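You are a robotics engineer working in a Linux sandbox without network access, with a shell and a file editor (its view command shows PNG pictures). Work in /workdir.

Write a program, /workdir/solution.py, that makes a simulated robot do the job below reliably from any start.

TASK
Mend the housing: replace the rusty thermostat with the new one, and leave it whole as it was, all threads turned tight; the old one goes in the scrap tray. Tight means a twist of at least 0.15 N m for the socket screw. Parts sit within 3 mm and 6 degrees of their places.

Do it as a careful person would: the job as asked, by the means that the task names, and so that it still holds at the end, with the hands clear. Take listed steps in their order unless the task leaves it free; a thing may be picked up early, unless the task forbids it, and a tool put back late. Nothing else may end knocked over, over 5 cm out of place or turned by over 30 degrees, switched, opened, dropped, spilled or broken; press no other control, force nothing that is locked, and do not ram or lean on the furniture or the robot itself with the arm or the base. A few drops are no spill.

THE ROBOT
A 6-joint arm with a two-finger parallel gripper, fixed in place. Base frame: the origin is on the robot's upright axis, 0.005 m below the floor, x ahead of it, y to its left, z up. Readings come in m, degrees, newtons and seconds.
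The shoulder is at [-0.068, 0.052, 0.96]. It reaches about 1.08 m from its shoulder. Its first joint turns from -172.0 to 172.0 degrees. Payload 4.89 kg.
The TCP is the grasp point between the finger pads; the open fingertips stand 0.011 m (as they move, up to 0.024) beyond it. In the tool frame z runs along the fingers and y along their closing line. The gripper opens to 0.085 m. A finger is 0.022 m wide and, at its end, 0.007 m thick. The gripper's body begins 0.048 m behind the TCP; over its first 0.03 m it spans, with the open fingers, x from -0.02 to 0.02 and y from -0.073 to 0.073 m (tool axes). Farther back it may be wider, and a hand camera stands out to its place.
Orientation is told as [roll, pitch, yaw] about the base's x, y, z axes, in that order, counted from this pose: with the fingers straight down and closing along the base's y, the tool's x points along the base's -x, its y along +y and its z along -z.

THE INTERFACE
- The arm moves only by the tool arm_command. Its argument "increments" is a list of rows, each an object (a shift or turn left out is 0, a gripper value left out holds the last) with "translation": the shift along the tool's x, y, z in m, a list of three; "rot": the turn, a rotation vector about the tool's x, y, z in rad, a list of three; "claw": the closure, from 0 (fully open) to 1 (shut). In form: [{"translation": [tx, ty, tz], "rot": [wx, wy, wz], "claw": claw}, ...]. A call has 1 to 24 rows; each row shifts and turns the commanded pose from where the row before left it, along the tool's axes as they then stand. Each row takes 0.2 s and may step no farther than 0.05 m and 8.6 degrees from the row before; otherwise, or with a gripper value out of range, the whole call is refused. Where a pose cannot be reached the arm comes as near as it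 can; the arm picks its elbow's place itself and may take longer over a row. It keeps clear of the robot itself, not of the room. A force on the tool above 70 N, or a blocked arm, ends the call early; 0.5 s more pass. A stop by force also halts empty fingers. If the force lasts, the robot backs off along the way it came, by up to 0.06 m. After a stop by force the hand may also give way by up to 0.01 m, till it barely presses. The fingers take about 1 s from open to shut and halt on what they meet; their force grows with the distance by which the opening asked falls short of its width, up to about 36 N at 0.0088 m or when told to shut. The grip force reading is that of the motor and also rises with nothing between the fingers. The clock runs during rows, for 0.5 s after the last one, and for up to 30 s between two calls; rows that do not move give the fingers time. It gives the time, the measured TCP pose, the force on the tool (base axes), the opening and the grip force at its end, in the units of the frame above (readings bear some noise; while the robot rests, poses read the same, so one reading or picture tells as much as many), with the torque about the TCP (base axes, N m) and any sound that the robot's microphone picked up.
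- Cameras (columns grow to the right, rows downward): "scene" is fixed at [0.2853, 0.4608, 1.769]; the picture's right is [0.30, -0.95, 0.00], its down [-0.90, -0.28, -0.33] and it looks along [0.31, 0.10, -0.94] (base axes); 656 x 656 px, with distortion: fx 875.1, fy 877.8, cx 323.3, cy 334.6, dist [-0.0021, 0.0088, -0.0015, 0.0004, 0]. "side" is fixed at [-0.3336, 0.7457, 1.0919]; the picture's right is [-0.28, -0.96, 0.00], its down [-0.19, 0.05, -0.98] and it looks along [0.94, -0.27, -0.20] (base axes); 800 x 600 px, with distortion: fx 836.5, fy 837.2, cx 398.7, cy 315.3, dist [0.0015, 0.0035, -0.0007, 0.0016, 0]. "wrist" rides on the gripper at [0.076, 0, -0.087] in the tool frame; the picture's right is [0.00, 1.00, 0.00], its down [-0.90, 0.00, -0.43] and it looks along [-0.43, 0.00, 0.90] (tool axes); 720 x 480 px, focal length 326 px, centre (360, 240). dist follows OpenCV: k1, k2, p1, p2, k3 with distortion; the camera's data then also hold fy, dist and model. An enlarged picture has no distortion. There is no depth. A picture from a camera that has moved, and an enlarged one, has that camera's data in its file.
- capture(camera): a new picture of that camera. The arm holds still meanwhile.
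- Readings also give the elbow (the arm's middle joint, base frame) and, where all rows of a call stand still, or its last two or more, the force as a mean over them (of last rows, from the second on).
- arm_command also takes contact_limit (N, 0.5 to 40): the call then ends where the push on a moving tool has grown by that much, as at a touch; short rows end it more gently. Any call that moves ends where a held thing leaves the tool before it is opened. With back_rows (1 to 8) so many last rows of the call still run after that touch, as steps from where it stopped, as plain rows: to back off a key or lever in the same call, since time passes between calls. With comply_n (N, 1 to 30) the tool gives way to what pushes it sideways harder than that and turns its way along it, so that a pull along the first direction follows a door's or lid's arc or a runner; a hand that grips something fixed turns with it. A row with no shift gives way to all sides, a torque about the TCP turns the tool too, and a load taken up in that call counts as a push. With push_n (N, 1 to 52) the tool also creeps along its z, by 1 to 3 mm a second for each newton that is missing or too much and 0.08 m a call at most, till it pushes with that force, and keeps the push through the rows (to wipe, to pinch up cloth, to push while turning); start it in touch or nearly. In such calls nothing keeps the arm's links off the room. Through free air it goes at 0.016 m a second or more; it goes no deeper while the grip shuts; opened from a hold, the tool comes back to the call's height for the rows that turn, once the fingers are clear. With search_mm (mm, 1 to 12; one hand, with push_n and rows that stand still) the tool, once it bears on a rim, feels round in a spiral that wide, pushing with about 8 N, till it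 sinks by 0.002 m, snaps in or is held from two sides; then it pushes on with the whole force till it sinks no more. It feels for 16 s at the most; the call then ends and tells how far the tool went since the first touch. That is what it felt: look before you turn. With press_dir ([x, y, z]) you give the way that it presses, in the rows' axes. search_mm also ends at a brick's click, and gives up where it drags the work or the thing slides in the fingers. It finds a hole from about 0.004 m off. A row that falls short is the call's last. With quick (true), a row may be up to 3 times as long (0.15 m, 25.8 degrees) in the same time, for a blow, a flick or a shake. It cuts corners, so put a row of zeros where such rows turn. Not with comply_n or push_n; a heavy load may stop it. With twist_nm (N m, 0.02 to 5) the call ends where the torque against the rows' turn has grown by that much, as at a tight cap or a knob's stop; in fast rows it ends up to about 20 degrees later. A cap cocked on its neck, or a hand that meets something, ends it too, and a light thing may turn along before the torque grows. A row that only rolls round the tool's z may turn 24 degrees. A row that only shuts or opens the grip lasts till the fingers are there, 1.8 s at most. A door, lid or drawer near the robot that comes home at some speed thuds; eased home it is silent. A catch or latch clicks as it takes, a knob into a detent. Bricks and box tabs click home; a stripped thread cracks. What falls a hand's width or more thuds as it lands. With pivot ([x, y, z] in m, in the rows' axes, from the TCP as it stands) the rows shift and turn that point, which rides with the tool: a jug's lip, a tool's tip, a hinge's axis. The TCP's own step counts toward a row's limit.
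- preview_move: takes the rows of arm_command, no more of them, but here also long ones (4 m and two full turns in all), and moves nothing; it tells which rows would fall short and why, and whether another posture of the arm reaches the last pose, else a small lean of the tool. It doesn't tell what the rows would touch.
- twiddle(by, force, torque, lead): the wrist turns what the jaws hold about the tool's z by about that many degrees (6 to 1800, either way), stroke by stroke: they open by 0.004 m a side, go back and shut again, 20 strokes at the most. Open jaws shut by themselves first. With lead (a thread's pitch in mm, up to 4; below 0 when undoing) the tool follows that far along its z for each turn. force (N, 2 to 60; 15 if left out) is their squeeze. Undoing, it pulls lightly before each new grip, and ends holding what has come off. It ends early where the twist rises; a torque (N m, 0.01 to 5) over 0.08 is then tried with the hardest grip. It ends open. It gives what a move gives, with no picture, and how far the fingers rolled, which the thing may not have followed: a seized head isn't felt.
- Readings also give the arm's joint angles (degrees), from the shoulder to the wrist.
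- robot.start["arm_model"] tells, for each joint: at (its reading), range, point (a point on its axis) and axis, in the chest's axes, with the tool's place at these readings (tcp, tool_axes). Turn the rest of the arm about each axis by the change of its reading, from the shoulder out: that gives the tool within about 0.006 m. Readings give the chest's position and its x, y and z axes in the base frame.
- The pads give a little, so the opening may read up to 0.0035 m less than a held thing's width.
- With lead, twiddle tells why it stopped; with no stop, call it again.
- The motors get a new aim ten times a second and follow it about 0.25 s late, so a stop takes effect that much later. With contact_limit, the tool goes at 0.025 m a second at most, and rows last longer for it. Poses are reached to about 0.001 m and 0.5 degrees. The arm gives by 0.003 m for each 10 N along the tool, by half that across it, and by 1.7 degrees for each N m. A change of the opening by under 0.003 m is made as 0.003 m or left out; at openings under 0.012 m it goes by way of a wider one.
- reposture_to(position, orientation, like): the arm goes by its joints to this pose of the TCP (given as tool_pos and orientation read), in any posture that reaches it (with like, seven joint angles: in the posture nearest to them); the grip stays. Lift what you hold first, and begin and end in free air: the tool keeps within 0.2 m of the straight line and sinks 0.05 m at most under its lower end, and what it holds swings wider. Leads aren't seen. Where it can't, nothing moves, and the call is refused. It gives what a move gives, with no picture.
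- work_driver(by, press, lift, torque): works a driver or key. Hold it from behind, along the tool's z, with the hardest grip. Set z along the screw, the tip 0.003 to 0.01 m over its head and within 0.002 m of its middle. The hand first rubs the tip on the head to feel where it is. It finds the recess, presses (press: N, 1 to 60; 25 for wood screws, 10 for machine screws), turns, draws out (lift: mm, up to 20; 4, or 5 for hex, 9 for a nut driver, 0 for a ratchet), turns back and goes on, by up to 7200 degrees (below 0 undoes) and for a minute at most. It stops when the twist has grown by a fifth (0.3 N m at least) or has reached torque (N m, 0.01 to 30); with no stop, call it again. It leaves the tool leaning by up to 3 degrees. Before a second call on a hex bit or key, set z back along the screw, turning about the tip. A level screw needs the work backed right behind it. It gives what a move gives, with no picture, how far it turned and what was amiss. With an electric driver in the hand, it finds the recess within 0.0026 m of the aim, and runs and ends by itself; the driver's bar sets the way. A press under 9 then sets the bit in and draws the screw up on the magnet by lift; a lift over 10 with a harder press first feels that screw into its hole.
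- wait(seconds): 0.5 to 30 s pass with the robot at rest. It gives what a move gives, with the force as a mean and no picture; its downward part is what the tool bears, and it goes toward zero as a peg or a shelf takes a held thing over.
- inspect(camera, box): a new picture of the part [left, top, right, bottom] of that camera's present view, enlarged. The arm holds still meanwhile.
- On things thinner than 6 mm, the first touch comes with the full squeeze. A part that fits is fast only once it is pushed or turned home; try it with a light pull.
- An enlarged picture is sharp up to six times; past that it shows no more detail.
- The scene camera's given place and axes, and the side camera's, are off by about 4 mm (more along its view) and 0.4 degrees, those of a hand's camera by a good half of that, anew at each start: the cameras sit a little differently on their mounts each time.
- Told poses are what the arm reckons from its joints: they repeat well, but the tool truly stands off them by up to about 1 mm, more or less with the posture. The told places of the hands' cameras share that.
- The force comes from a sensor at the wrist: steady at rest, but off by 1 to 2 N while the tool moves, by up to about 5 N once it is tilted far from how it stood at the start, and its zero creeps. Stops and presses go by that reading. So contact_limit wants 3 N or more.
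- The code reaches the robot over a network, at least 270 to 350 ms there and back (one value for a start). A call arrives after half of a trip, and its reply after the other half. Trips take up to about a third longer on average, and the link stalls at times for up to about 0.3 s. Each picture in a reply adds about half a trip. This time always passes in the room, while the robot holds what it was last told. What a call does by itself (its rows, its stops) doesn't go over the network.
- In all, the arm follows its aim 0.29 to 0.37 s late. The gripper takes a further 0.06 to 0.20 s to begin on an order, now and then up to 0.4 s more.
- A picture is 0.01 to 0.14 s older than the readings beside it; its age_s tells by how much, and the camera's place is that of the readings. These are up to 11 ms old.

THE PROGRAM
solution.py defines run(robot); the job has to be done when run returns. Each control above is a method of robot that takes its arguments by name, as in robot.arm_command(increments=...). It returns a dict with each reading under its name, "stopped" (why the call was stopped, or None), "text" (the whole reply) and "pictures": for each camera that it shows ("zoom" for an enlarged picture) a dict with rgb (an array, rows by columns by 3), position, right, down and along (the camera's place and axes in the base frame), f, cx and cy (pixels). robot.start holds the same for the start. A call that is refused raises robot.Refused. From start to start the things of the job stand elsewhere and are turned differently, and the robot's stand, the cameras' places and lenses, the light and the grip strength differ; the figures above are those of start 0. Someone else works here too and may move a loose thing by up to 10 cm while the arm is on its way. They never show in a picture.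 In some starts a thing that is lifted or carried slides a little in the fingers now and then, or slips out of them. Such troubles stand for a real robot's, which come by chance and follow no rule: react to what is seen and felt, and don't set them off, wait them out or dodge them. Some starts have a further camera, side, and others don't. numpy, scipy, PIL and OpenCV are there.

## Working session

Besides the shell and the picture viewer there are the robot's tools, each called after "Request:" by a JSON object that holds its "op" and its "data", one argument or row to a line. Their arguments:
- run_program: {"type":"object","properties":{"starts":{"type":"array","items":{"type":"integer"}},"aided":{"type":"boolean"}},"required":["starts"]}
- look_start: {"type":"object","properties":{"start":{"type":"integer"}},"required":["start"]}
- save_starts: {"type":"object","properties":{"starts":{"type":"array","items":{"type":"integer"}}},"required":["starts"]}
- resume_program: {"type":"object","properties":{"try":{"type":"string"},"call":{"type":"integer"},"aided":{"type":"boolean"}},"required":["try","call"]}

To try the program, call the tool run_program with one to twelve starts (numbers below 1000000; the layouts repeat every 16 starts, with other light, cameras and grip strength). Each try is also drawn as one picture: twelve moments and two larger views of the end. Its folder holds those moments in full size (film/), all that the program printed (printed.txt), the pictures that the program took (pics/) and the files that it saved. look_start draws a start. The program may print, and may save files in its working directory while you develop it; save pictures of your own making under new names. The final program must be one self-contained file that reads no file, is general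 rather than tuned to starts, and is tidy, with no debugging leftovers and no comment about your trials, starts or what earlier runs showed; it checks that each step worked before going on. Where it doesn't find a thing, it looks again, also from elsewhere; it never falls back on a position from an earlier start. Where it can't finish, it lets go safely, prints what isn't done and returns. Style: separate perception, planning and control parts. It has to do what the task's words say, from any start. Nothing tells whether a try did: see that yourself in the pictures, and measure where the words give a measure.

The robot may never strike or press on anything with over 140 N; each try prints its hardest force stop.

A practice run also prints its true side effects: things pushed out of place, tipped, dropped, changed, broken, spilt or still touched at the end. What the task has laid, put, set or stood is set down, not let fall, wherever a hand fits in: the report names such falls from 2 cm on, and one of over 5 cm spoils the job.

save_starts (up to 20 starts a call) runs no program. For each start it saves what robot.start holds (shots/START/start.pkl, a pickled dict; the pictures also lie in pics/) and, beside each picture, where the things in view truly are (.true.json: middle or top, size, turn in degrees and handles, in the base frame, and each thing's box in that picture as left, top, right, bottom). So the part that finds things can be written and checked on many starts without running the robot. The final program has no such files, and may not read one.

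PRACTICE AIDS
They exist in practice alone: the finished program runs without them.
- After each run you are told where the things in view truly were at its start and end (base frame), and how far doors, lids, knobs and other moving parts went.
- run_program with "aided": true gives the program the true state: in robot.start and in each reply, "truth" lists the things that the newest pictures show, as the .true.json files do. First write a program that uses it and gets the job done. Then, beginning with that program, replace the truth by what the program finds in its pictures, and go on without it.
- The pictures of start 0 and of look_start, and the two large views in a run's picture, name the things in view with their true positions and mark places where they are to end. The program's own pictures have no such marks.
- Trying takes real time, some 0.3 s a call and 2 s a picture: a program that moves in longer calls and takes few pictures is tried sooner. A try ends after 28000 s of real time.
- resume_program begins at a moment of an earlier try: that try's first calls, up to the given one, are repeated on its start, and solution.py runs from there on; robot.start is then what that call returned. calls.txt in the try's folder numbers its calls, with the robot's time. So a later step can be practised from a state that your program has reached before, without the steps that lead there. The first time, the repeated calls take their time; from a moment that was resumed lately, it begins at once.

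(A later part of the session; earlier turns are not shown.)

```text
go [0.3883 0.7611 0.915 ] err [ 0.3 -0.2  0.1] [0.1, -0.2, -42.0] F [-0.7, -1.3, 0.4] T [0.2, -0.1, -0.01] w 0.0 20.2 t 26.9 None []
go [0.3883 0.7611 0.857 ] err [0.6 0.1 0.4] [0.0, -0.1, -42.0] F [-1.1, -0.8, 1.0] T [0.11, -0.15, -0.01] w 0.0 20.2 t 28.2 None []
go [0.3883 0.7611 0.843 ] err [ 0.5 -0.3  4.2] [0.1, -0.1, -42.0] F [-0.5, -1.0, 1.0] T [0.16, -0.08, 0.0] w 0.0 16.3 t 32.3 stopped in row 14: the force on the tool changed by as much as was asked; the commanded pose now lies on the row's line, as far along as the tool got []
stopped in row 14: the force on the tool changed by as much as was asked; the commanded pose now lies on the row's line, as far along as the tool got
TOUCH 0.10219999999999996
go [0.3883 0.7611 0.857 ] err [ 0.5 -0.5 -0.3] [0.1, -0.1, -42.0] F [-0.7, -0.1, 0.0] T [0.01, -0.11, -0.01] w 0.0202 0.1 t 34.0 None []
go [0.3883 0.7611 0.8415] err [ 0.5 -0.3  0.2] [0.1, -0.1, -42.0] F [-1.1, -0.6, 0.5] T [0.08, -0.15, 0.01] w 0.0202 0.0 t 36.1 None []
rows [0.3884, 0.7604, 0.8417] err [ 0.1 -0.7  0.2] [0.0, -0.1, -42.0] F [-1.83, -1.36, 0.62] T [-0.02, -0.13, 0.01] w 0.0133 25.9 t 38.0 None []
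GRIP 25.9
rows [0.3886, 0.7612, 0.8412] err [ 0.3  0.1 -0.3] [0.0, -0.1, -42.0] F [-0.77, -1.14, 0.35] T [0.13, -0.03, 0.0] w 0.0202 0.1 t 39.7 None []
go [0.3883 0.7611 0.925 ] err [ 0.2 -0.1 -0.2] [0.0, -0.1, -42.0] F [-1.0, -0.9, -0.5] T [0.12, -0.16, -0.02] w 0.0202 0.1 t 41.2 None []
go [0.449 0.563 0.925] err [ 0.3 -0.7 -0.3] [0.2, 0.0, 48.1] F [-0.8, 0.6, 0.6] T [-0.1, -0.11, -0.01] w 0.04 0.0 t 45.1 None []
go [0.449 0.563 0.865] err [ 0.1 -0.7 -0.6] [0.1, 0.1, 47.9] F [-1.6, -0.6, 0.3] T [0.08, -0.23, 0.0] w 0.04 0.0 t 46.5 None []
go [0.449 0.563 0.915] err [-0.2 -0.7 -0.7] [0.1, 0.0, 47.9] F [-0.2, -0.4, -0.4] T [0.07, -0.03, -0.01] w 0.04 0.0 t 48.4 None []
go [0.501  0.5162 0.915 ] err [-0.  -0.8 -0.7] [0.0, 0.0, -42.0] F [-1.1, 0.0, 0.3] T [-0.01, -0.16, 0.0] w 0.04 0.1 t 52.8 None []

start 23: the program ran to its end; ended at 55 s after 35 calls; force stops 0; side effects: none; picture: runs/012_start23/film.png
truly, at the start (base frame, m): new thermostat middle [0.365, 0.74, 0.767], turned 125.0 degrees; water outlet middle [0.512, 0.673, 0.833], turned -49.0 degrees; socket screw middle [0.48, 0.71, 0.804], turned -49.0 degrees; socket screw middle [0.543, 0.637, 0.804], turned -49.0 degrees; rusty thermostat middle [0.512, 0.673, 0.791], turned -49.0 degrees; scrap top [0.414, 0.9, 0.743], turned -34.0 degrees
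truly, at the end (base frame, m): new thermostat middle [0.365, 0.74, 0.767], turned 125.0 degrees; water outlet middle [0.512, 0.673, 0.833], turned -49.0 degrees; socket screw middle [0.48, 0.71, 0.804], turned -49.0 degrees; socket screw middle [0.543, 0.637, 0.804], turned -49.0 degrees; scrap top [0.414, 0.9, 0.743], turned -34.0 degrees; scrap tray middle [0.414, 0.9, 0.756], turned -34.0 degrees; hex key middle [0.666, 0.517, 0.812], turned -49.0 degrees; leaflet middle [0.723, 0.74, 0.871], turned -38.0 degrees
4, 0.02, 0.0] w 0.0852 0.1 t 11.7 None []
go [0.6275 0.5614 0.909 ] err [-0.   0.2 -0.1] [0.0, -0.1, 41.1] F [-0.1, -0.6, 0.0] T [0.09, 0.0, -0.01] w 0.0852 0.0 t 15.7 None []
go [0.6669 0.5161 0.909 ] err [ 0.  -0.1  0.4] [0.1, 0.1, -49.1] F [-0.4, 0.1, 0.1] T [-0.03, -0.06, -0.01] w 0.0852 0.0 t 20.2 None []
go [0.5382 0.6428 0.909 ] err [-0.2 -0.1 -0.7] [0.1, -0.1, -49.0] F [0.0, -0.2, -0.1] T [0.04, -0.01, -0.01] w 0.0852 0.0 t 23.3 None []
go [0.512 0.673 0.909] err [-0.4  0.   0. ] [0.1, -0.1, -49.0] F [0.3, 0.0, -0.3] T [0.0, 0.04, 0.0] w 0.0 19.3 t 26.1 None []
go [0.4805 0.7092 0.909 ] err [ 0.5  0.4 -0.3] [0.1, -0.2, -49.1] F [0.0, -0.4, 0.1] T [0.04, 0.0, -0.01] w 0.0 19.7 t 27.4 None []
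go [0.4805 0.7092 0.851 ] err [ 0.1 -0.1  0.2] [0.1, -0.1, -49.0] F [0.0, -0.4, 0.6] T [0.05, 0.0, 0.0] w 0.0 19.1 t 28.9 None []
go [0.4805 0.7092 0.837 ] err [ 0.3 -0.2  5.1] [0.1, -0.1, -49.0] F [0.1, 0.3, 0.8] T [-0.01, 0.0, 0.01] w 0.0 14.0 t 33.1 stopped in row 14: the force on the tool changed by as much as was asked; the commanded pose now lies on the row's line, as far along as the tool got []
stopped in row 14: the force on the tool changed by as much as was asked; the commanded pose now lies on the row's line, as far along as the tool got
TOUCH 0.10309999999999997
go [0.4805 0.7092 0.851 ] err [-0.1  0.6 -0.1] [0.1, -0.1, -49.1] F [-0.2, -0.3, -0.7] T [0.03, -0.02, 0.0] w 0.02 0.1 t 34.9 None []
go [0.4805 0.7092 0.8355] err [ 0.1  0.5 -0.5] [0.1, -0.1, -49.0] F [-0.2, -0.2, 0.2] T [0.02, -0.02, 0.0] w 0.02 0.0 t 37.1 None []
rows [0.4806, 0.7097, 0.8351] err [ 0.1  0.5 -0.4] [0.1, -0.1, -49.1] F [-0.17, -0.12, 0.21] T [0.05, -0.06, 0.02] w 0.0132 23.8 t 39.1 None []
GRIP 23.8
rows [0.4806, 0.7097, 0.8351] err [ 0.1  0.5 -0.4] [0.1, -0.1, -49.1] F [-0.26, -0.2, 0.1] T [0.04, -0.03, 0.0] w 0.02 0.1 t 40.9 None []
go [0.4805 0.7092 0.919 ] err [-0.2  0.2 -1.1] [0.1, -0.1, -49.0] F [0.0, -0.4, -0.3] T [0.05, -0.02, -0.01] w 0.02 0.1 t 42.5 None []
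go [0.365 0.74  0.919] err [-0.4  0.4 -1.1] [0.0, 0.0, 40.9] F [0.4, -0.5, 0.0] T [0.07, 0.04, 0.01] w 0.04 0.2 t 46.5 None []
go [0.365 0.74  0.859] err [ 0.1  0.6 -0.8] [0.0, 0.0, 40.8] F [0.0, -0.2, -0.1] T [0.04, -0.01, 0.0] w 0.04 0.1 t 47.9 None []
go [0.365 0.74  0.909] err [-0.6  0.  -0.5] [0.0, -0.1, 40.8] F [0.1, 0.0, -0.3] T [0.01, 0.0, 0.0] w 0.0404 0.1 t 49.9 None []
go [0.4109 0.6872 0.909 ] err [-0.3  0.2 -0.7] [-0.2, 0.1, -49.0] F [0.3, 0.0, 0.0] T [-0.01, 0.04, -0.01] w 0.04 0.0 t 54.4 None []

start 25: the program ran to its end; ended at 54 s after 35 calls; force stops 0; side effects: none; picture: runs/012_start25/film.png
truly, at the start (base frame, m): new thermostat middle [0.474, 0.558, 0.771], turned -17.0 degrees; water outlet middle [0.469, 0.698, 0.836], turned -43.0 degrees; socket screw middle [0.434, 0.731, 0.807], turned -43.0 degrees; socket screw middle [0.504, 0.666, 0.807], turned -43.0 degrees; rusty thermostat middle [0.469, 0.698, 0.795], turned -43.0 degrees; scrap top [0.353, 0.83, 0.746], turned -31.0 degrees
truly, at the end (base frame, m): new thermostat middle [0.474, 0.558, 0.771], turned -17.0 degrees; water outlet middle [0.469, 0.698, 0.836], turned -43.0 degrees; socket screw middle [0.434, 0.731, 0.807], turned -43.0 degrees; socket screw middle [0.504, 0.666, 0.807], turned -43.0 degrees; rusty thermostat middle [0.469, 0.698, 0.795], turned -43.0 degrees; scrap top [0.353, 0.83, 0.746], turned -31.0 degrees; hex key middle [0.64, 0.561, 0.815], turned -43.0 degrees; leaflet middle [0.676, 0.809, 0.875], turned -38.0 degrees; scrap tray middle [0.353, 0.83, 0.76], turned -31.0 degrees
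] T [0.05, -0.1, 0.02] w 0.0853 0.1 t 11.2 None []
go [0.5956 0.5991 0.912 ] err [0.6 0.1 0. ] [0.0, 0.1, 47.0] F [-0.4, 0.3, 0.4] T [-0.06, -0.04, 0.0] w 0.0853 0.0 t 15.1 None []
go [0.6394 0.5582 0.912 ] err [-0.1 -0.1  0.3] [0.0, 0.2, -42.9] F [-0.3, 0.2, 0.1] T [-0.04, -0.03, 0.0] w 0.0853 0.2 t 19.5 None []
go [0.4983 0.6707 0.912 ] err [-0.2 -0.  -0.2] [0.0, 0.1, -42.8] F [0.3, -0.5, -0.1] T [0.05, 0.05, 0.02] w 0.0853 0.1 t 22.4 None []
go [0.469 0.698 0.912] err [ 0.   0.  -0.1] [0.0, 0.1, -42.8] F [0.3, -0.7, 0.1] T [0.08, 0.04, 0.01] w 0.0 22.0 t 25.1 None []
go [0.4339 0.7307 0.912 ] err [ 0.  -0.7  0. ] [0.0, 0.0, -42.8] F [0.4, -0.4, -0.2] T [0.05, 0.05, -0.01] w 0.0 22.2 t 26.6 None []
go [0.4339 0.7307 0.854 ] err [ 0.5 -0.1  0.1] [0.0, 0.1, -42.8] F [0.1, -0.8, 0.7] T [0.08, 0.03, 0.02] w 0.0 22.4 t 28.0 None []
go [0.4339 0.7307 0.84  ] err [ 0.1 -0.5  4.7] [0.0, 0.1, -42.8] F [0.1, -0.1, 1.0] T [0.03, -0.01, 0.02] w 0.0 21.5 t 32.3 stopped in row 15: the force on the tool changed by as much as was asked; the commanded pose now lies on the row's line, as far along as the tool got []
stopped in row 15: the force on the tool changed by as much as was asked; the commanded pose now lies on the row's line, as far along as the tool got
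TOUCH 0.10270000000000001
go [0.4339 0.7307 0.854 ] err [-0.4  0.2 -0.5] [0.0, 0.1, -42.8] F [-0.2, 0.5, -0.3] T [-0.08, -0.03, -0.02] w 0.02 0.1 t 34.1 None []
go [0.4339 0.7307 0.8385] err [-0.6  0.2 -0.1] [0.0, 0.1, -42.8] F [0.7, -0.2, 0.9] T [0.03, 0.13, 0.03] w 0.02 0.0 t 36.4 None []
rows [0.4334, 0.7309, 0.8385] err [-0.5  0.2  0. ] [0.0, 0.1, -42.8] F [0.86, -0.14, 1.02] T [-0.01, 0.15, 0.02] w 0.0132 30.9 t 38.4 None []
GRIP 30.9
rows [0.4334, 0.7309, 0.8385] err [-0.5  0.2  0. ] [0.0, 0.1, -42.8] F [0.95, -0.15, 0.74] T [0.01, 0.16, 0.03] w 0.02 0.1 t 40.2 None []
go [0.4339 0.7307 0.922 ] err [-0.2  0.5 -0.4] [0.1, 0.1, -42.8] F [-0.3, -0.5, -0.3] T [0.05, -0.02, 0.0] w 0.02 0.0 t 41.9 None []
go [0.474 0.558 0.922] err [-1.   0.3  0.4] [0.0, -0.1, 46.9] F [-0.2, -0.4, 0.0] T [0.02, 0.01, 0.0] w 0.04 0.1 t 45.7 None []
go [0.474 0.558 0.862] err [-1.   0.5  0. ] [-0.1, 0.0, 46.9] F [0.7, -0.5, 0.3] T [0.05, 0.1, 0.02] w 0.04 0.1 t 47.2 None []
go [0.474 0.558 0.912] err [-0.9  0.4 -0.4] [-0.1, 0.0, 46.9] F [0.6, -0.8, 0.0] T [0.1, 0.09, 0.0] w 0.04 0.0 t 49.1 None []
go [0.5252 0.5103 0.912 ] err [-1.   0.2 -0.1] [-0.1, -0.1, -43.3] F [-1.0, -0.1, 0.1] T [-0.01, -0.11, 0.02] w 0.04 0.1 t 53.5 None []

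start 26: the program ran to its end; ended at 54 s after 35 calls; force stops 0; side effects: none; picture: runs/012_start26/film.png
truly, at the start (base frame, m): new thermostat middle [0.521, 0.447, 0.773], turned 52.0 degrees; water outlet middle [0.474, 0.634, 0.839], turned -41.0 degrees; socket screw middle [0.438, 0.665, 0.81], turned -41.0 degrees; socket screw middle [0.51, 0.602, 0.81], turned -41.0 degrees; rusty thermostat middle [0.474, 0.634, 0.797], turned -41.0 degrees; scrap top [0.293, 0.691, 0.749], turned -12.0 degrees; hex key middle [0.649, 0.501, 0.818], turned -41.0 degrees
truly, at the end (base frame, m): new thermostat middle [0.521, 0.447, 0.773], turned 52.0 degrees; water outlet middle [0.474, 0.634, 0.839], turned -41.0 degrees; socket screw middle [0.438, 0.665, 0.81], turned -41.0 degrees; socket screw middle [0.51, 0.602, 0.81], turned -41.0 degrees; rusty thermostat middle [0.474, 0.634, 0.797], turned -41.0 degrees; scrap top [0.293, 0.691, 0.749], turned -12.0 degrees; hex key middle [0.649, 0.501, 0.818], turned -41.0 degrees; leaflet middle [0.655, 0.786, 0.877], turned -32.0 degrees; scrap tray middle [0.293, 0.691, 0.762], turned -12.0 degrees
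-0.04, -0.11, 0.0] w 0.0851 0.0 t 11.2 None []
go [0.6039 0.5396 0.915 ] err [0.7 0.2 0.4] [0.2, -0.1, 49.1] F [-0.8, -0.7, 0.2] T [0.09, -0.13, 0.01] w 0.0851 0.0 t 15.2 None []
go [0.6492 0.5002 0.915 ] err [ 0.4 -0.3  1.1] [0.2, 0.1, -41.1] F [-0.7, 0.0, -0.1] T [-0.01, -0.09, 0.01] w 0.0851 0.1 t 19.5 None []
go [0.5042 0.6078 0.915 ] err [0.4 0.6 0.2] [0.2, 0.0, -41.0] F [-0.5, -0.7, 0.5] T [0.12, -0.09, 0.01] w 0.0851 0.0 t 22.6 None []
go [0.474 0.634 0.915] err [0.7 0.4 0.7] [0.2, -0.1, -41.0] F [0.2, -1.0, 0.3] T [0.16, 0.02, 0.01] w 0.0 17.9 t 25.2 None []
go [0.4378 0.6655 0.915 ] err [ 0.  -0.1  0. ] [0.2, -0.2, -41.0] F [0.1, 0.2, 0.2] T [-0.01, 0.01, 0.02] w 0.0 18.7 t 26.5 None []
go [0.4378 0.6655 0.857 ] err [ 0.6 -0.1  0.3] [0.1, -0.1, -41.1] F [-0.4, -0.7, 0.8] T [0.09, -0.08, 0.01] w 0.0 18.3 t 27.8 None []
go [0.4378 0.6655 0.843 ] err [0.7 0.2 4.8] [0.1, -0.1, -41.1] F [-1.1, -0.6, 1.5] T [0.08, -0.18, 0.03] w 0.0 14.1 t 32.1 stopped in row 15: the force on the tool changed by as much as was asked; the commanded pose now lies on the row's line, as far along as the tool got []
stopped in row 15: the force on the tool changed by as much as was asked; the commanded pose now lies on the row's line, as far along as the tool got
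TOUCH 0.1028
go [0.4378 0.6655 0.857 ] err [-0.3  0.2  0.1] [0.1, -0.1, -41.1] F [-0.6, -0.2, -0.6] T [0.04, -0.08, -0.01] w 0.0201 0.0 t 33.8 None []
go [0.4378 0.6655 0.8415] err [-0.6  0.  -0.3] [0.1, -0.1, -41.0] F [0.0, 0.0, 1.0] T [0.01, -0.01, 0.01] w 0.0201 0.1 t 36.0 None []
rows [0.4373, 0.6656, 0.8412] err [-0.5  0.1 -0.3] [0.1, -0.1, -41.1] F [0.02, -0.3, 1.14] T [0.1, -0.07, 0.0] w 0.0132 23.6 t 37.9 None []
GRIP 23.6
rows [0.4373, 0.6656, 0.8412] err [-0.5  0.1 -0.3] [0.1, -0.1, -41.1] F [-0.02, -0.41, 1.21] T [0.09, -0.01, 0.0] w 0.0205 0.0 t 39.9 None []
go [0.4378 0.6655 0.925 ] err [-0.7  0.1  0.3] [0.1, -0.1, -41.1] F [0.4, -0.8, -1.1] T [0.12, 0.06, 0.0] w 0.0205 0.1 t 41.4 None []
go [0.521 0.447 0.925] err [-0.1  0.  -0.2] [0.2, -0.1, 49.2] F [-1.0, 0.2, 0.6] T [-0.06, -0.14, 0.0] w 0.0403 0.1 t 45.3 None []
go [0.521 0.447 0.865] err [ 0.5  0.6 -0.1] [0.0, 0.1, 49.3] F [-0.3, -0.2, 1.5] T [0.03, -0.05, 0.0] w 0.0403 0.1 t 46.7 None []
go [0.521 0.447 0.915] err [-0.1  0.2 -0.2] [-0.1, 0.0, 49.3] F [0.0, -0.7, 0.0] T [0.1, 0.01, 0.0] w 0.0403 0.0 t 48.5 None []
go [0.5738 0.4011 0.915 ] err [ 0.5  0.  -0.4] [0.0, 0.3, -41.1] F [-1.0, 0.2, -0.4] T [-0.04, -0.16, 0.0] w 0.0403 0.1 t 53.0 None []

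start 29: the program ran to its end; ended at 54 s after 35 calls; force stops 0; side effects: none; picture: runs/012_start29/film.png
truly, at the start (base frame, m): new thermostat middle [0.4, 0.702, 0.776], turned 145.0 degrees; water outlet middle [0.443, 0.791, 0.842], turned -43.0 degrees; socket screw middle [0.408, 0.824, 0.813], turned -43.0 degrees; socket screw middle [0.478, 0.758, 0.813], turned -43.0 degrees; rusty thermostat middle [0.443, 0.791, 0.801], turned -43.0 degrees; scrap top [0.234, 0.889, 0.752], turned -73.0 degrees
truly, at the end (base frame, m): new thermostat middle [0.4, 0.702, 0.776], turned 145.0 degrees; water outlet middle [0.443, 0.791, 0.842], turned -43.0 degrees; socket screw middle [0.408, 0.824, 0.813], turned -43.0 degrees; socket screw middle [0.478, 0.758, 0.813], turned -43.0 degrees; rusty thermostat middle [0.443, 0.791, 0.801], turned -43.0 degrees; scrap top [0.234, 0.889, 0.752], turned -73.0 degrees; hex key middle [0.613, 0.652, 0.821], turned -43.0 degrees; scrap tray middle [0.234, 0.889, 0.765], turned -73.0 degrees; leaflet middle [0.56, 1.077, 0.881], turned -27.0 degrees
.0853 0.0 t 11.4 None []
go [0.5696 0.6921 0.918 ] err [ 0.4 -1.   0.8] [-0.2, 0.0, 47.0] F [0.6, 0.0, -0.2] T [0.01, 0.08, -0.01] w 0.0853 0.0 t 15.2 None []
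go [0.6134 0.6512 0.918 ] err [ 0.1 -0.9  0.6] [-0.1, 0.1, -43.0] F [0.4, 0.3, -0.2] T [-0.04, 0.06, -0.02] w 0.0853 0.1 t 19.6 None []
go [0.4723 0.7637 0.918 ] err [ 0.4 -0.8  0.1] [-0.1, 0.0, -42.9] F [-0.1, 0.1, -0.1] T [0.01, 0.0, -0.03] w 0.0853 0.0 t 22.8 None []
go [0.443 0.791 0.918] err [ 0.3 -0.4  0.7] [0.0, -0.2, -42.9] F [0.4, -1.0, 0.2] T [0.16, 0.07, -0.01] w 0.0 19.9 t 25.4 None []
go [0.4079 0.8237 0.918 ] err [ 0.6 -0.2  0.6] [0.0, -0.2, -42.9] F [0.5, -0.3, 0.0] T [0.08, 0.04, -0.01] w 0.0 19.5 t 26.9 None []
go [0.4079 0.8237 0.86  ] err [ 0.8 -0.   0.9] [0.0, -0.2, -42.9] F [0.0, 0.4, -0.1] T [-0.06, -0.01, 0.0] w 0.0 19.6 t 28.3 None []
go [0.4079 0.8237 0.846 ] err [ 0.7 -0.3  5.2] [0.0, -0.2, -42.9] F [-0.2, 0.5, 0.7] T [-0.01, -0.02, 0.0] w 0.0 16.5 t 32.6 stopped in row 15: the force on the tool changed by as much as was asked; the commanded pose now lies on the row's line, as far along as the tool got []
stopped in row 15: the force on the tool changed by as much as was asked; the commanded pose now lies on the row's line, as far along as the tool got
TOUCH 0.10319999999999996
go [0.4079 0.8237 0.86  ] err [0.1 0.2 0.1] [0.0, -0.2, -42.9] F [0.8, -0.4, -0.6] T [0.07, 0.11, -0.03] w 0.0199 0.0 t 34.3 None []
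go [0.4079 0.8237 0.8445] err [ 0.1 -0.2 -0.2] [0.0, -0.2, -42.9] F [0.4, -0.1, 0.4] T [0.03, 0.05, 0.0] w 0.0199 0.1 t 36.5 None []
rows [0.4078, 0.8233, 0.8446] err [-0.1 -0.4  0.1] [0.0, -0.2, -42.9] F [-0.34, -0.79, 0.46] T [-0.03, 0.1, -0.01] w 0.0132 26.1 t 38.5 None []
GRIP 26.1
rows [0.4078, 0.8233, 0.8446] err [-0.1 -0.4  0.1] [0.0, -0.2, -42.9] F [0.11, -0.3, 0.28] T [0.01, 0.02, -0.01] w 0.0204 0.1 t 40.5 None []
go [0.4079 0.8237 0.928 ] err [-0.1 -0.6 -0.6] [0.0, -0.2, -42.9] F [0.9, 0.2, -0.1] T [-0.03, 0.13, -0.04] w 0.0204 0.1 t 42.1 None []
go [0.4   0.702 0.928] err [-0.4 -0.2 -0.2] [0.2, -0.3, 46.9] F [1.0, 0.2, 1.1] T [-0.02, 0.15, 0.0] w 0.0403 0.2 t 45.9 None []
go [0.4   0.702 0.868] err [-0.4  0.3 -0.4] [0.1, 0.0, 46.8] F [0.2, 0.3, 0.5] T [-0.02, 0.03, -0.02] w 0.0403 0.1 t 47.3 None []
go [0.4   0.702 0.918] err [-0.5  0.2 -0.4] [0.1, 0.0, 46.8] F [0.5, 0.4, -0.1] T [-0.06, 0.06, -0.02] w 0.0403 0.0 t 49.1 None []
go [0.4512 0.6543 0.918 ] err [-0.3 -0.6 -0.2] [0.2, 0.2, -43.4] F [0.7, -0.6, 0.3] T [0.1, 0.12, -0.01] w 0.0403 0.1 t 53.5 None []

start 30: the program ran to its end; ended at 52 s after 35 calls; force stops 0; side effects: none; picture: runs/012_start30/film.png
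truly, at the start (base frame, m): new thermostat middle [0.347, 0.695, 0.759], turned -16.0 degrees; water outlet middle [0.435, 0.749, 0.824], turned -42.0 degrees; socket screw middle [0.399, 0.781, 0.795], turned -42.0 degrees; socket screw middle [0.47, 0.717, 0.795], turned -42.0 degrees; scrap top [0.205, 0.824, 0.734], turned -45.0 degrees
truly, at the end (base frame, m): new thermostat middle [0.347, 0.695, 0.759], turned -16.0 degrees; water outlet middle [0.435, 0.749, 0.824], turned -42.0 degrees; socket screw middle [0.399, 0.781, 0.795], turned -42.0 degrees; socket screw middle [0.47, 0.717, 0.795], turned -42.0 degrees; scrap top [0.205, 0.824, 0.734], turned -45.0 degrees; hex key middle [0.608, 0.614, 0.803], turned -42.0 degrees; scrap tray middle [0.205, 0.824, 0.748], turned -45.0 degrees; leaflet middle [0.654, 0.91, 0.863], turned -45.0 degrees
.0] w 0.0851 0.0 t 11.1 None []
go [0.5633 0.6523 0.9   ] err [ 0.3 -0.6 -0.1] [0.0, 0.1, 47.9] F [-0.3, 0.6, 0.1] T [-0.11, -0.04, 0.01] w 0.0851 0.1 t 14.8 None []
go [0.6079 0.6122 0.9   ] err [ 0.1 -0.8 -0.4] [-0.1, 0.2, -41.8] F [-0.1, 0.5, -0.1] T [-0.07, -0.01, 0.0] w 0.0851 0.1 t 18.9 None []
go [0.4647 0.7222 0.9   ] err [ 1.5 -1.1 -0.4] [-0.1, 0.1, -42.2] F [0.2, 0.5, 0.3] T [-0.07, 0.03, 0.0] w 0.0851 0.1 t 22.4 None []
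go [0.435 0.749 0.9  ] err [ 0.7 -0.7  0.3] [-0.1, 0.0, -42.0] F [0.0, -0.1, -0.1] T [0.01, -0.02, 0.0] w 0.0 17.2 t 24.9 None []
go [0.3993 0.7811 0.9   ] err [ 0.7 -0.7 -0.3] [-0.1, -0.1, -42.0] F [0.1, 0.5, 0.2] T [-0.07, 0.02, 0.0] w 0.0 17.5 t 26.2 None []
go [0.3993 0.7811 0.842 ] err [ 0.6 -0.2 -0.5] [-0.1, 0.0, -42.0] F [-0.1, 0.3, 0.5] T [-0.04, -0.01, 0.02] w 0.0 16.9 t 28.3 None []
go [0.3993 0.7811 0.828 ] err [ 0.3 -0.   5.3] [-0.1, 0.0, -42.0] F [0.0, -0.2, 0.9] T [0.02, -0.05, 0.0] w 0.0 13.0 t 32.4 stopped in row 14: the force on the tool changed by as much as was asked; the commanded pose now lies on the row's line, as far along as the tool got []
stopped in row 14: the force on the tool changed by as much as was asked; the commanded pose now lies on the row's line, as far along as the tool got
TOUCH 0.10330000000000006
go [0.3993 0.7811 0.842 ] err [ 0.1 -0.3 -0.1] [-0.1, 0.0, -42.0] F [-0.1, 0.2, 0.3] T [-0.03, -0.02, -0.01] w 0.02 0.0 t 34.1 None []
go [0.3993 0.7811 0.8265] err [ 0.1 -0.  -0.3] [-0.1, 0.0, -42.0] F [-0.1, 0.2, 0.7] T [-0.02, -0.04, 0.01] w 0.02 0.1 t 36.1 None []
rows [0.3994, 0.7811, 0.8263] err [ 0.1 -0.  -0.2] [-0.1, 0.0, -42.0] F [0.07, 0.25, 0.71] T [-0.02, -0.09, 0.01] w 0.0131 23.4 t 37.8 None []
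GRIP 23.4
rows [0.3994, 0.7812, 0.8263] err [ 0.1  0.1 -0.2] [-0.1, 0.0, -42.0] F [-0.08, 0.49, 0.45] T [-0.04, -0.01, 0.0] w 0.02 0.1 t 39.6 None []
go [0.3993 0.7811 0.91  ] err [ 0.5 -0.9 -0.1] [-0.1, 0.0, -42.0] F [-0.5, 0.1, -0.3] T [-0.02, -0.08, -0.01] w 0.02 0.0 t 41.1 None []
go [0.347 0.695 0.91 ] err [ 0.2 -0.6 -0.3] [0.0, -0.3, 47.8] F [0.2, 0.5, 0.3] T [-0.08, 0.04, 0.0] w 0.04 0.1 t 44.8 None []
go [0.347 0.695 0.85 ] err [ 0.1 -0.6 -0.4] [0.0, -0.2, 47.7] F [-0.5, -0.1, 0.5] T [0.02, -0.08, 0.0] w 0.04 0.1 t 46.1 None []
go [0.347 0.695 0.9  ] err [ 0.  -0.8 -0.6] [0.0, -0.2, 47.7] F [-0.3, 0.6, 0.4] T [-0.09, -0.05, 0.0] w 0.04 0.0 t 47.8 None []
go [0.399  0.6482 0.9   ] err [-0.  -1.2 -0.3] [0.1, 0.0, -42.1] F [-0.6, -0.1, 0.4] T [0.01, -0.06, 0.02] w 0.04 0.2 t 51.9 None []
```

```bash
cd /workdir; for d in runs/01[2-9]* runs/02[0-3]*; do echo $d $(head -1 $d/printed.txt) $(grep -h "TOUCH\|GRIP\|short\|limit at" $d/printed.txt | cut -c1-100); done
```

```text
runs/012_start0 [0.06, 0.0, 0.0] ['scene', 'wrist', 'side'] TOUCH 0.10250000000000004 GRIP 35.8
runs/012_start17 [0.06, 0.0, 0.0] ['scene', 'wrist', 'side'] TOUCH 0.10360000000000003 GRIP 39.2
runs/012_start18 [0.06, 0.0, 0.0] ['scene', 'wrist', 'side'] TOUCH 0.10299999999999998 GRIP 29.3
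runs/012_start19 [0.06, 0.0, 0.0] ['scene', 'wrist', 'side'] TOUCH 0.10319999999999996 GRIP 36.2
runs/012_start20 [0.06, 0.0, 0.0] ['scene', 'wrist', 'side'] TOUCH 0.10240000000000005 GRIP 24.9
runs/012_start21 [0.06, 0.0, 0.0] ['scene', 'wrist', 'side'] TOUCH 0.1038 GRIP 41.7
runs/012_start22 [0.06, 0.0, 0.0] ['scene', 'wrist', 'side'] TOUCH 0.10219999999999996 GRIP 25.9
runs/012_start23 [0.06, 0.0, 0.0] ['scene', 'wrist', 'side'] TOUCH 0.10309999999999997 GRIP 23.8
runs/012_start25 [0.06, 0.0, 0.0] ['scene', 'wrist', 'side'] TOUCH 0.10270000000000001 GRIP 30.9
runs/012_start26 [0.06, 0.0, 0.0] ['scene', 'wrist', 'side'] TOUCH 0.1028 GRIP 23.6
runs/012_start29 [0.06, 0.0, 0.0] ['scene', 'wrist', 'side'] TOUCH 0.10319999999999996 GRIP 26.1
runs/012_start30 [0.06, 0.0, 0.0] ['scene', 'wrist', 'side'] TOUCH 0.10330000000000006 GRIP 23.4
runs/02[0-3]*head: cannot open 'runs/02[0-3]*/printed.txt' for reading: No such file or directory
grep: runs/02[0-3]*/printed.txt: No such file or directory
```

```bash
cd /workdir && ls && ls runs && cat dev/base.py && cat solution.py
```

```text
dev
pics
runs
shots
solution.py
start0
002_start0
003_start0
004_start0
005_start0
006_start0
007_start0
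008_start0
009_start0
010_start0
011_start0
012_start0
012_start17
012_start18
012_start19
012_start20
012_start21
012_start22
012_start23
012_start25
012_start26
012_start29
012_start30
import pickle
import numpy as np, cv2
from scipy.spatial.transform import Rotation as Rot
R0=np.diag([-1.,1.,-1.])
def Rof(o): return Rot.from_euler('xyz',o,degrees=True).as_matrix()@R0
def Ryaw(y): return Rof([0,0,y])
class Arm:
    def __init__(s,robot):
        s.r=robot; s.last=robot.start; s.log=[]; s.truth={}
        s.note(robot.start)
        s.sync()
    def note(s,o):
        for t in o.get('truth',[]) or []:
            pass
        if 'tool_pos' in o: s.last=o
        return o
    def sync(s):
        s.p=np.array(s.last['tool_pos']); s.R=Rof(s.last['orientation'])
    @property
    def pos(s): return np.array(s.last['tool_pos'])
    def go(s,p=None,R=None,claw=None,step=0.04,hold=0,show=False,**kw):
        p=s.p if p is None else np.array(p,float); R=s.R if R is None else R
        rv=Rot.from_matrix(s.R.T@R).as_rotvec()
        n=int(max(1,np.ceil(np.linalg.norm(p-s.p)/step),np.ceil(np.degrees(np.linalg.norm(rv))/8)))
        rows=[];Rc=s.R.copy();d=(p-s.p)/n
        for i in range(n):
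            row={'translation':(Rc.T@d).tolist(),'rot':(rv/n).tolist()}
            if claw is not None: row['claw']=claw
            rows.append(row);Rc=Rc@Rot.from_rotvec(rv/n).as_matrix()
        rows+=[{'translation':[0,0,0]}]*hold
        for i in range(0,len(rows),24):
            o=s.note(s.r.arm_command(increments=rows[i:i+24],**kw))
            if o['stopped']: break
        s.p=p;s.R=R
        print('go',np.round(p,4),'err',np.round((s.pos-p)*1000,1),o['orientation'],'F',o['force'],'T',o['ft_torque'],'w',o['gripper_width'],o['gripper_force'],'t',o['time_s'],o['stopped'],list(o['pictures']))
        if show: print(o['text'])
        if o['stopped'] or 'short' in o['text']: print(o['text'].split('\n')[-1]); s.sync()
        return o
    def snap(s,name,cam='wrist',box=None):
        o=s.r.capture(camera=cam) if box is None else s.r.inspect(camera=cam,box=[int(b) for b in box])
        pic=list(o['pictures'].values())[0]
        pickle.dump({'pic':pic,'truth':o.get('truth'),'tool':(s.last['tool_pos'],s.last['orientation'])},open(name+'.pkl','wb'))
        cv2.imwrite(name+'.png',pic['rgb'][...,::-1])
        return o
    def fine(s,p,R=None,**kw):
        p=np.array(p,float); R=s.R if R is None else R
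        o=s.go(p,R,**kw)
        for i in range(2):
            e=s.pos-p; Rm=Rof(s.last['orientation'])
            if np.linalg.norm(e)<0.00025 and np.degrees(Rot.from_matrix(Rm.T@R).magnitude())<0.2: break
            s.sync(); o=s.go(p,R)
        return o
    def call(s,name,**kw):
        o=s.note(getattr(s.r,name)(**kw)); print('>>',name,kw); print('\n'.join(l for l in o['text'].split('\n') if not l.startswith(('chest','elbow')))); s.sync(); return o
    def tell(s,cam='side',name=None,box=None,only=('screw',)):
        o=s.snap(name or 'tmp',cam,box)
        for t in [t for t in o.get('truth',[]) if any(k in t['name'] for k in only)]: print('   ',t['name'],t.get('centre'),t.get('yaw'),t.get('tilt'),t.get('foot_top_z'))
def claw(w): return float(np.clip(1-w/0.0852,0,1))
H=np.array([0.6603,0.5827,0.745]); yaw=-52
ex=np.array([np.cos(np.radians(yaw)),np.sin(np.radians(yaw)),0]);ey=np.array([-ex[1],ex[0],0]);ez=np.array([0,0,1.])
K=np.array([0.807,0.419,0.745])
S=[H-0.048*ex,H+0.048*ex]
def roll(deg,dz=0): return {'rot':[0,0,float(np.radians(deg))],'translation':[0,0,float(dz)]}
def rows(a,rs,**kw):
    o=a.note(a.r.arm_command(increments=rs,**kw))
    for r in rs:
        a.p=a.p+a.R@np.array(r.get('translation',[0,0,0])); a.R=a.R@Rot.from_rotvec(r.get('rot',[0,0,0])).as_matrix()
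    print('rows',o['tool_pos'],'err',np.round((a.pos-a.p)*1000,1),o['orientation'],'F',o.get('mean force',o['force']),'T',o['ft_torque'],'w',o['gripper_width'],o['gripper_force'],'t',o['time_s'],o['stopped'],[k+':'+str(o[k]) for k in o if 'sound' in k or 'heard' in k])
    if o['stopped']: a.sync()
    return o
Z={'translation':[0,0,0]}
def stroke(sgn,dz,grip=0.008):
    st=[24,24,24,4]
    return [{'claw':claw(grip)}]+[roll(sgn*d,sgn*dz*d/76) for d in st]+[Z,{'claw':claw(0.019)}]+[roll(-sgn*d) for d in st]+[Z]
import pickle
import numpy as np, cv2
from scipy.spatial.transform import Rotation as Rot
R0=np.diag([-1.,1.,-1.])
def Rof(o): return Rot.from_euler('xyz',o,degrees=True).as_matrix()@R0
def Ryaw(y): return Rof([0,0,y])
class Arm:
    def __init__(s,robot):
        s.r=robot; s.last=robot.start; s.log=[]; s.truth={}
        s.note(robot.start)
        s.sync()
    def note(s,o):
        for t in o.get('truth',[]) or []:
            pass
        if 'tool_pos' in o: s.last=o
        return o
    def sync(s):
        s.p=np.array(s.last['tool_pos']); s.R=Rof(s.last['orientation'])
    @property
    def pos(s): return np.array(s.last['tool_pos'])
    def go(s,p=None,R=None,claw=None,step=0.04,hold=0,show=False,**kw):
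        p=s.p if p is None else np.array(p,float); R=s.R if R is None else R
        rv=Rot.from_matrix(s.R.T@R).as_rotvec()
        n=int(max(1,np.ceil(np.linalg.norm(p-s.p)/step),np.ceil(np.degrees(np.linalg.norm(rv))/8)))
        rows=[];Rc=s.R.copy();d=(p-s.p)/n
        for i in range(n):
            row={'translation':(Rc.T@d).tolist(),'rot':(rv/n).tolist()}
            if claw is not None: row['claw']=claw
            rows.append(row);Rc=Rc@Rot.from_rotvec(rv/n).as_matrix()
        rows+=[{'translation':[0,0,0]}]*hold
        for i in range(0,len(rows),24):
            o=s.note(s.r.arm_command(increments=rows[i:i+24],**kw))
            if o['stopped']: break
        s.p=p;s.R=R
        print('go',np.round(p,4),'err',np.round((s.pos-p)*1000,1),o['orientation'],'F',o['force'],'T',o['ft_torque'],'w',o['gripper_width'],o['gripper_force'],'t',o['time_s'],o['stopped'],list(o['pictures']))
        if show: print(o['text'])
        if o['stopped'] or 'short' in o['text']: print(o['text'].split('\n')[-1]); s.sync()
        return o
    def snap(s,name,cam='wrist',box=None):
        o=s.r.capture(camera=cam) if box is None else s.r.inspect(camera=cam,box=[int(b) for b in box])
        pic=list(o['pictures'].values())[0]
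        pickle.dump({'pic':pic,'truth':o.get('truth'),'tool':(s.last['tool_pos'],s.last['orientation'])},open(name+'.pkl','wb'))
        cv2.imwrite(name+'.png',pic['rgb'][...,::-1])
        return o
    def fine(s,p,R=None,**kw):
        p=np.array(p,float); R=s.R if R is None else R
        o=s.go(p,R,**kw)
        for i in range(2):
            e=s.pos-p; Rm=Rof(s.last['orientation'])
            if np.linalg.norm(e)<0.00025 and np.degrees(Rot.from_matrix(Rm.T@R).magnitude())<0.2: break
            s.sync(); o=s.go(p,R)
        return o
    def call(s,name,**kw):
        o=s.note(getattr(s.r,name)(**kw)); print('>>',name,kw); print('\n'.join(l for l in o['text'].split('\n') if not l.startswith(('chest','elbow')))); s.sync(); return o
    def tell(s,cam='side',name=None,box=None,only=('screw',)):
        o=s.snap(name or 'tmp',cam,box)
        for t in [t for t in o.get('truth',[]) if any(k in t['name'] for k in only)]: print('   ',t['name'],t.get('centre'),t.get('yaw'),t.get('tilt'),t.get('foot_top_z'))
def claw(w): return float(np.clip(1-w/0.0852,0,1))
H=np.array([0.6603,0.5827,0.745]); yaw=-52
ex=np.array([np.cos(np.radians(yaw)),np.sin(np.radians(yaw)),0]);ey=np.array([-ex[1],ex[0],0]);ez=np.array([0,0,1.])
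K=np.array([0.807,0.419,0.745])
S=[H-0.048*ex,H+0.048*ex]
def roll(deg,dz=0): return {'rot':[0,0,float(np.radians(deg))],'translation':[0,0,float(dz)]}
def rows(a,rs,**kw):
    o=a.note(a.r.arm_command(increments=rs,**kw))
    for r in rs:
        a.p=a.p+a.R@np.array(r.get('translation',[0,0,0])); a.R=a.R@Rot.from_rotvec(r.get('rot',[0,0,0])).as_matrix()
    print('rows',o['tool_pos'],'err',np.round((a.pos-a.p)*1000,1),o['orientation'],'F',o.get('mean force',o['force']),'T',o['ft_torque'],'w',o['gripper_width'],o['gripper_force'],'t',o['time_s'],o['stopped'],[k+':'+str(o[k]) for k in o if 'sound' in k or 'heard' in k])
    if o['stopped']: a.sync()
    return o
Z={'translation':[0,0,0]}
def stroke(sgn,dz,grip=0.008):
    st=[24,24,24,4]
    return [{'claw':claw(grip)}]+[roll(sgn*d,sgn*dz*d/76) for d in st]+[Z,{'claw':claw(0.019)}]+[roll(-sgn*d) for d in st]+[Z]
def box_for(a,pts,pad=6):
    R=Rof(a.last['orientation']); c=a.pos+R@np.array([0.0766,-0.001,-0.0868])
    Rc=R@np.array([[0,1,0],[-0.9026,0,-0.4303],[-0.4303,0,0.9026]]).T
    q=(np.array(pts)-c)@Rc; uv=q[:,:2]/q[:,2:]*326.5+[360,240]
    lo=np.maximum(uv.min(0)-pad,0); hi=np.minimum(uv.max(0)+pad,[720,480])
    return [*lo,*hi]
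def run(robot):
    a=Arm(robot)
    T={t['name']:t for t in robot.start['truth']}
    print(robot.start['arm_model']['point'][0], list(robot.start['pictures']))
    o=T['water outlet']; yaw=o['yaw']; H=np.array([*o['centre'][:2],T['new thermostat']['foot_top_z'][0]])
    ex=np.array([np.cos(np.radians(yaw)),np.sin(np.radians(yaw)),0]);ey=np.array([-ex[1],ex[0],0])
    L=lambda x,y,z:H+x*ex+y*ey+z*ez
    a.go(L(0,-0.08,0.26),Ryaw(yaw+90)); a.snap('ov')
    plate=[L(x,y,0.005) for x in(-.09,.09) for y in(-.07,.07)]+[L(x,y,0.13) for x in(-.02,.02) for y in(-.02,.02)]
    stand=[L(x,y,z) for x in(.13,.25) for y in(-.025,.055) for z in (0,.02)]
    a.go(L(0,0,0.18)); a.snap('h90',box=box_for(a,plate))
    a.go(L(-0.04,0,0.17),Ryaw(yaw+180)); a.snap('h180',box=box_for(a,plate))
    a.go(L(0.12,0.014,0.17),Ryaw(yaw+180)); a.snap('s180',box=box_for(a,stand))
    a.go(L(0.16,0.014,0.17),Ryaw(yaw+90)); a.snap('s90',box=box_for(a,stand)); a.snap('s90f')
    a.go(L(0.22,0.014,0.17),Ryaw(yaw)); a.snap('s0',box=box_for(a,stand)); a.snap('s0f')
    a.go(L(0.04,0,0.17),Ryaw(yaw)); a.snap('h0',box=box_for(a,plate))
    a.go(L(0.0,0,0.17),Ryaw(yaw),claw=1,hold=4)
    a.go(L(-0.048,0,0.17))
    a.go(L(-0.048,0,0.112)); a.snap('c0',box=[250,150,470,297])
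    a.go(L(-0.048,0,0.098),step=0.001,contact_limit=4)
    print('TOUCH',a.pos[2]-H[2])
    a.go(L(-0.048,0,0.112),claw=claw(0.02),hold=3)
    a.go(L(-0.048,0,0.0965),step=0.003)
    rows(a,[{'claw':1},Z,Z]); print('GRIP',a.last['gripper_force'])
    rows(a,[{'claw':claw(0.02)},Z,Z])
    a.go(L(-0.048,0,0.18))
    o=a.snap('sc','scene')
    n=[t for t in o['truth'] if t['name']=='new thermostat']
    n=n[0] if n else T['new thermostat']
    N=np.array([*n['centre'][:2],H[2]])
    th=[N+[x,y,z] for x in(-.035,.035) for y in (-.035,.035) for z in (.03,.057)]
    a.go(N+ez*0.18,Ryaw(yaw+90),claw=claw(0.04))
    a.go(N+ez*0.12); a.snap('n0',box=box_for(a,th))
    a.go(N+ez*0.17); a.snap('n1',box=box_for(a,th)); a.snap('n1f')
    a.go(N+ez*0.17+ex*0.07,Ryaw(yaw)); a.snap('n2',box=box_for(a,th))
```

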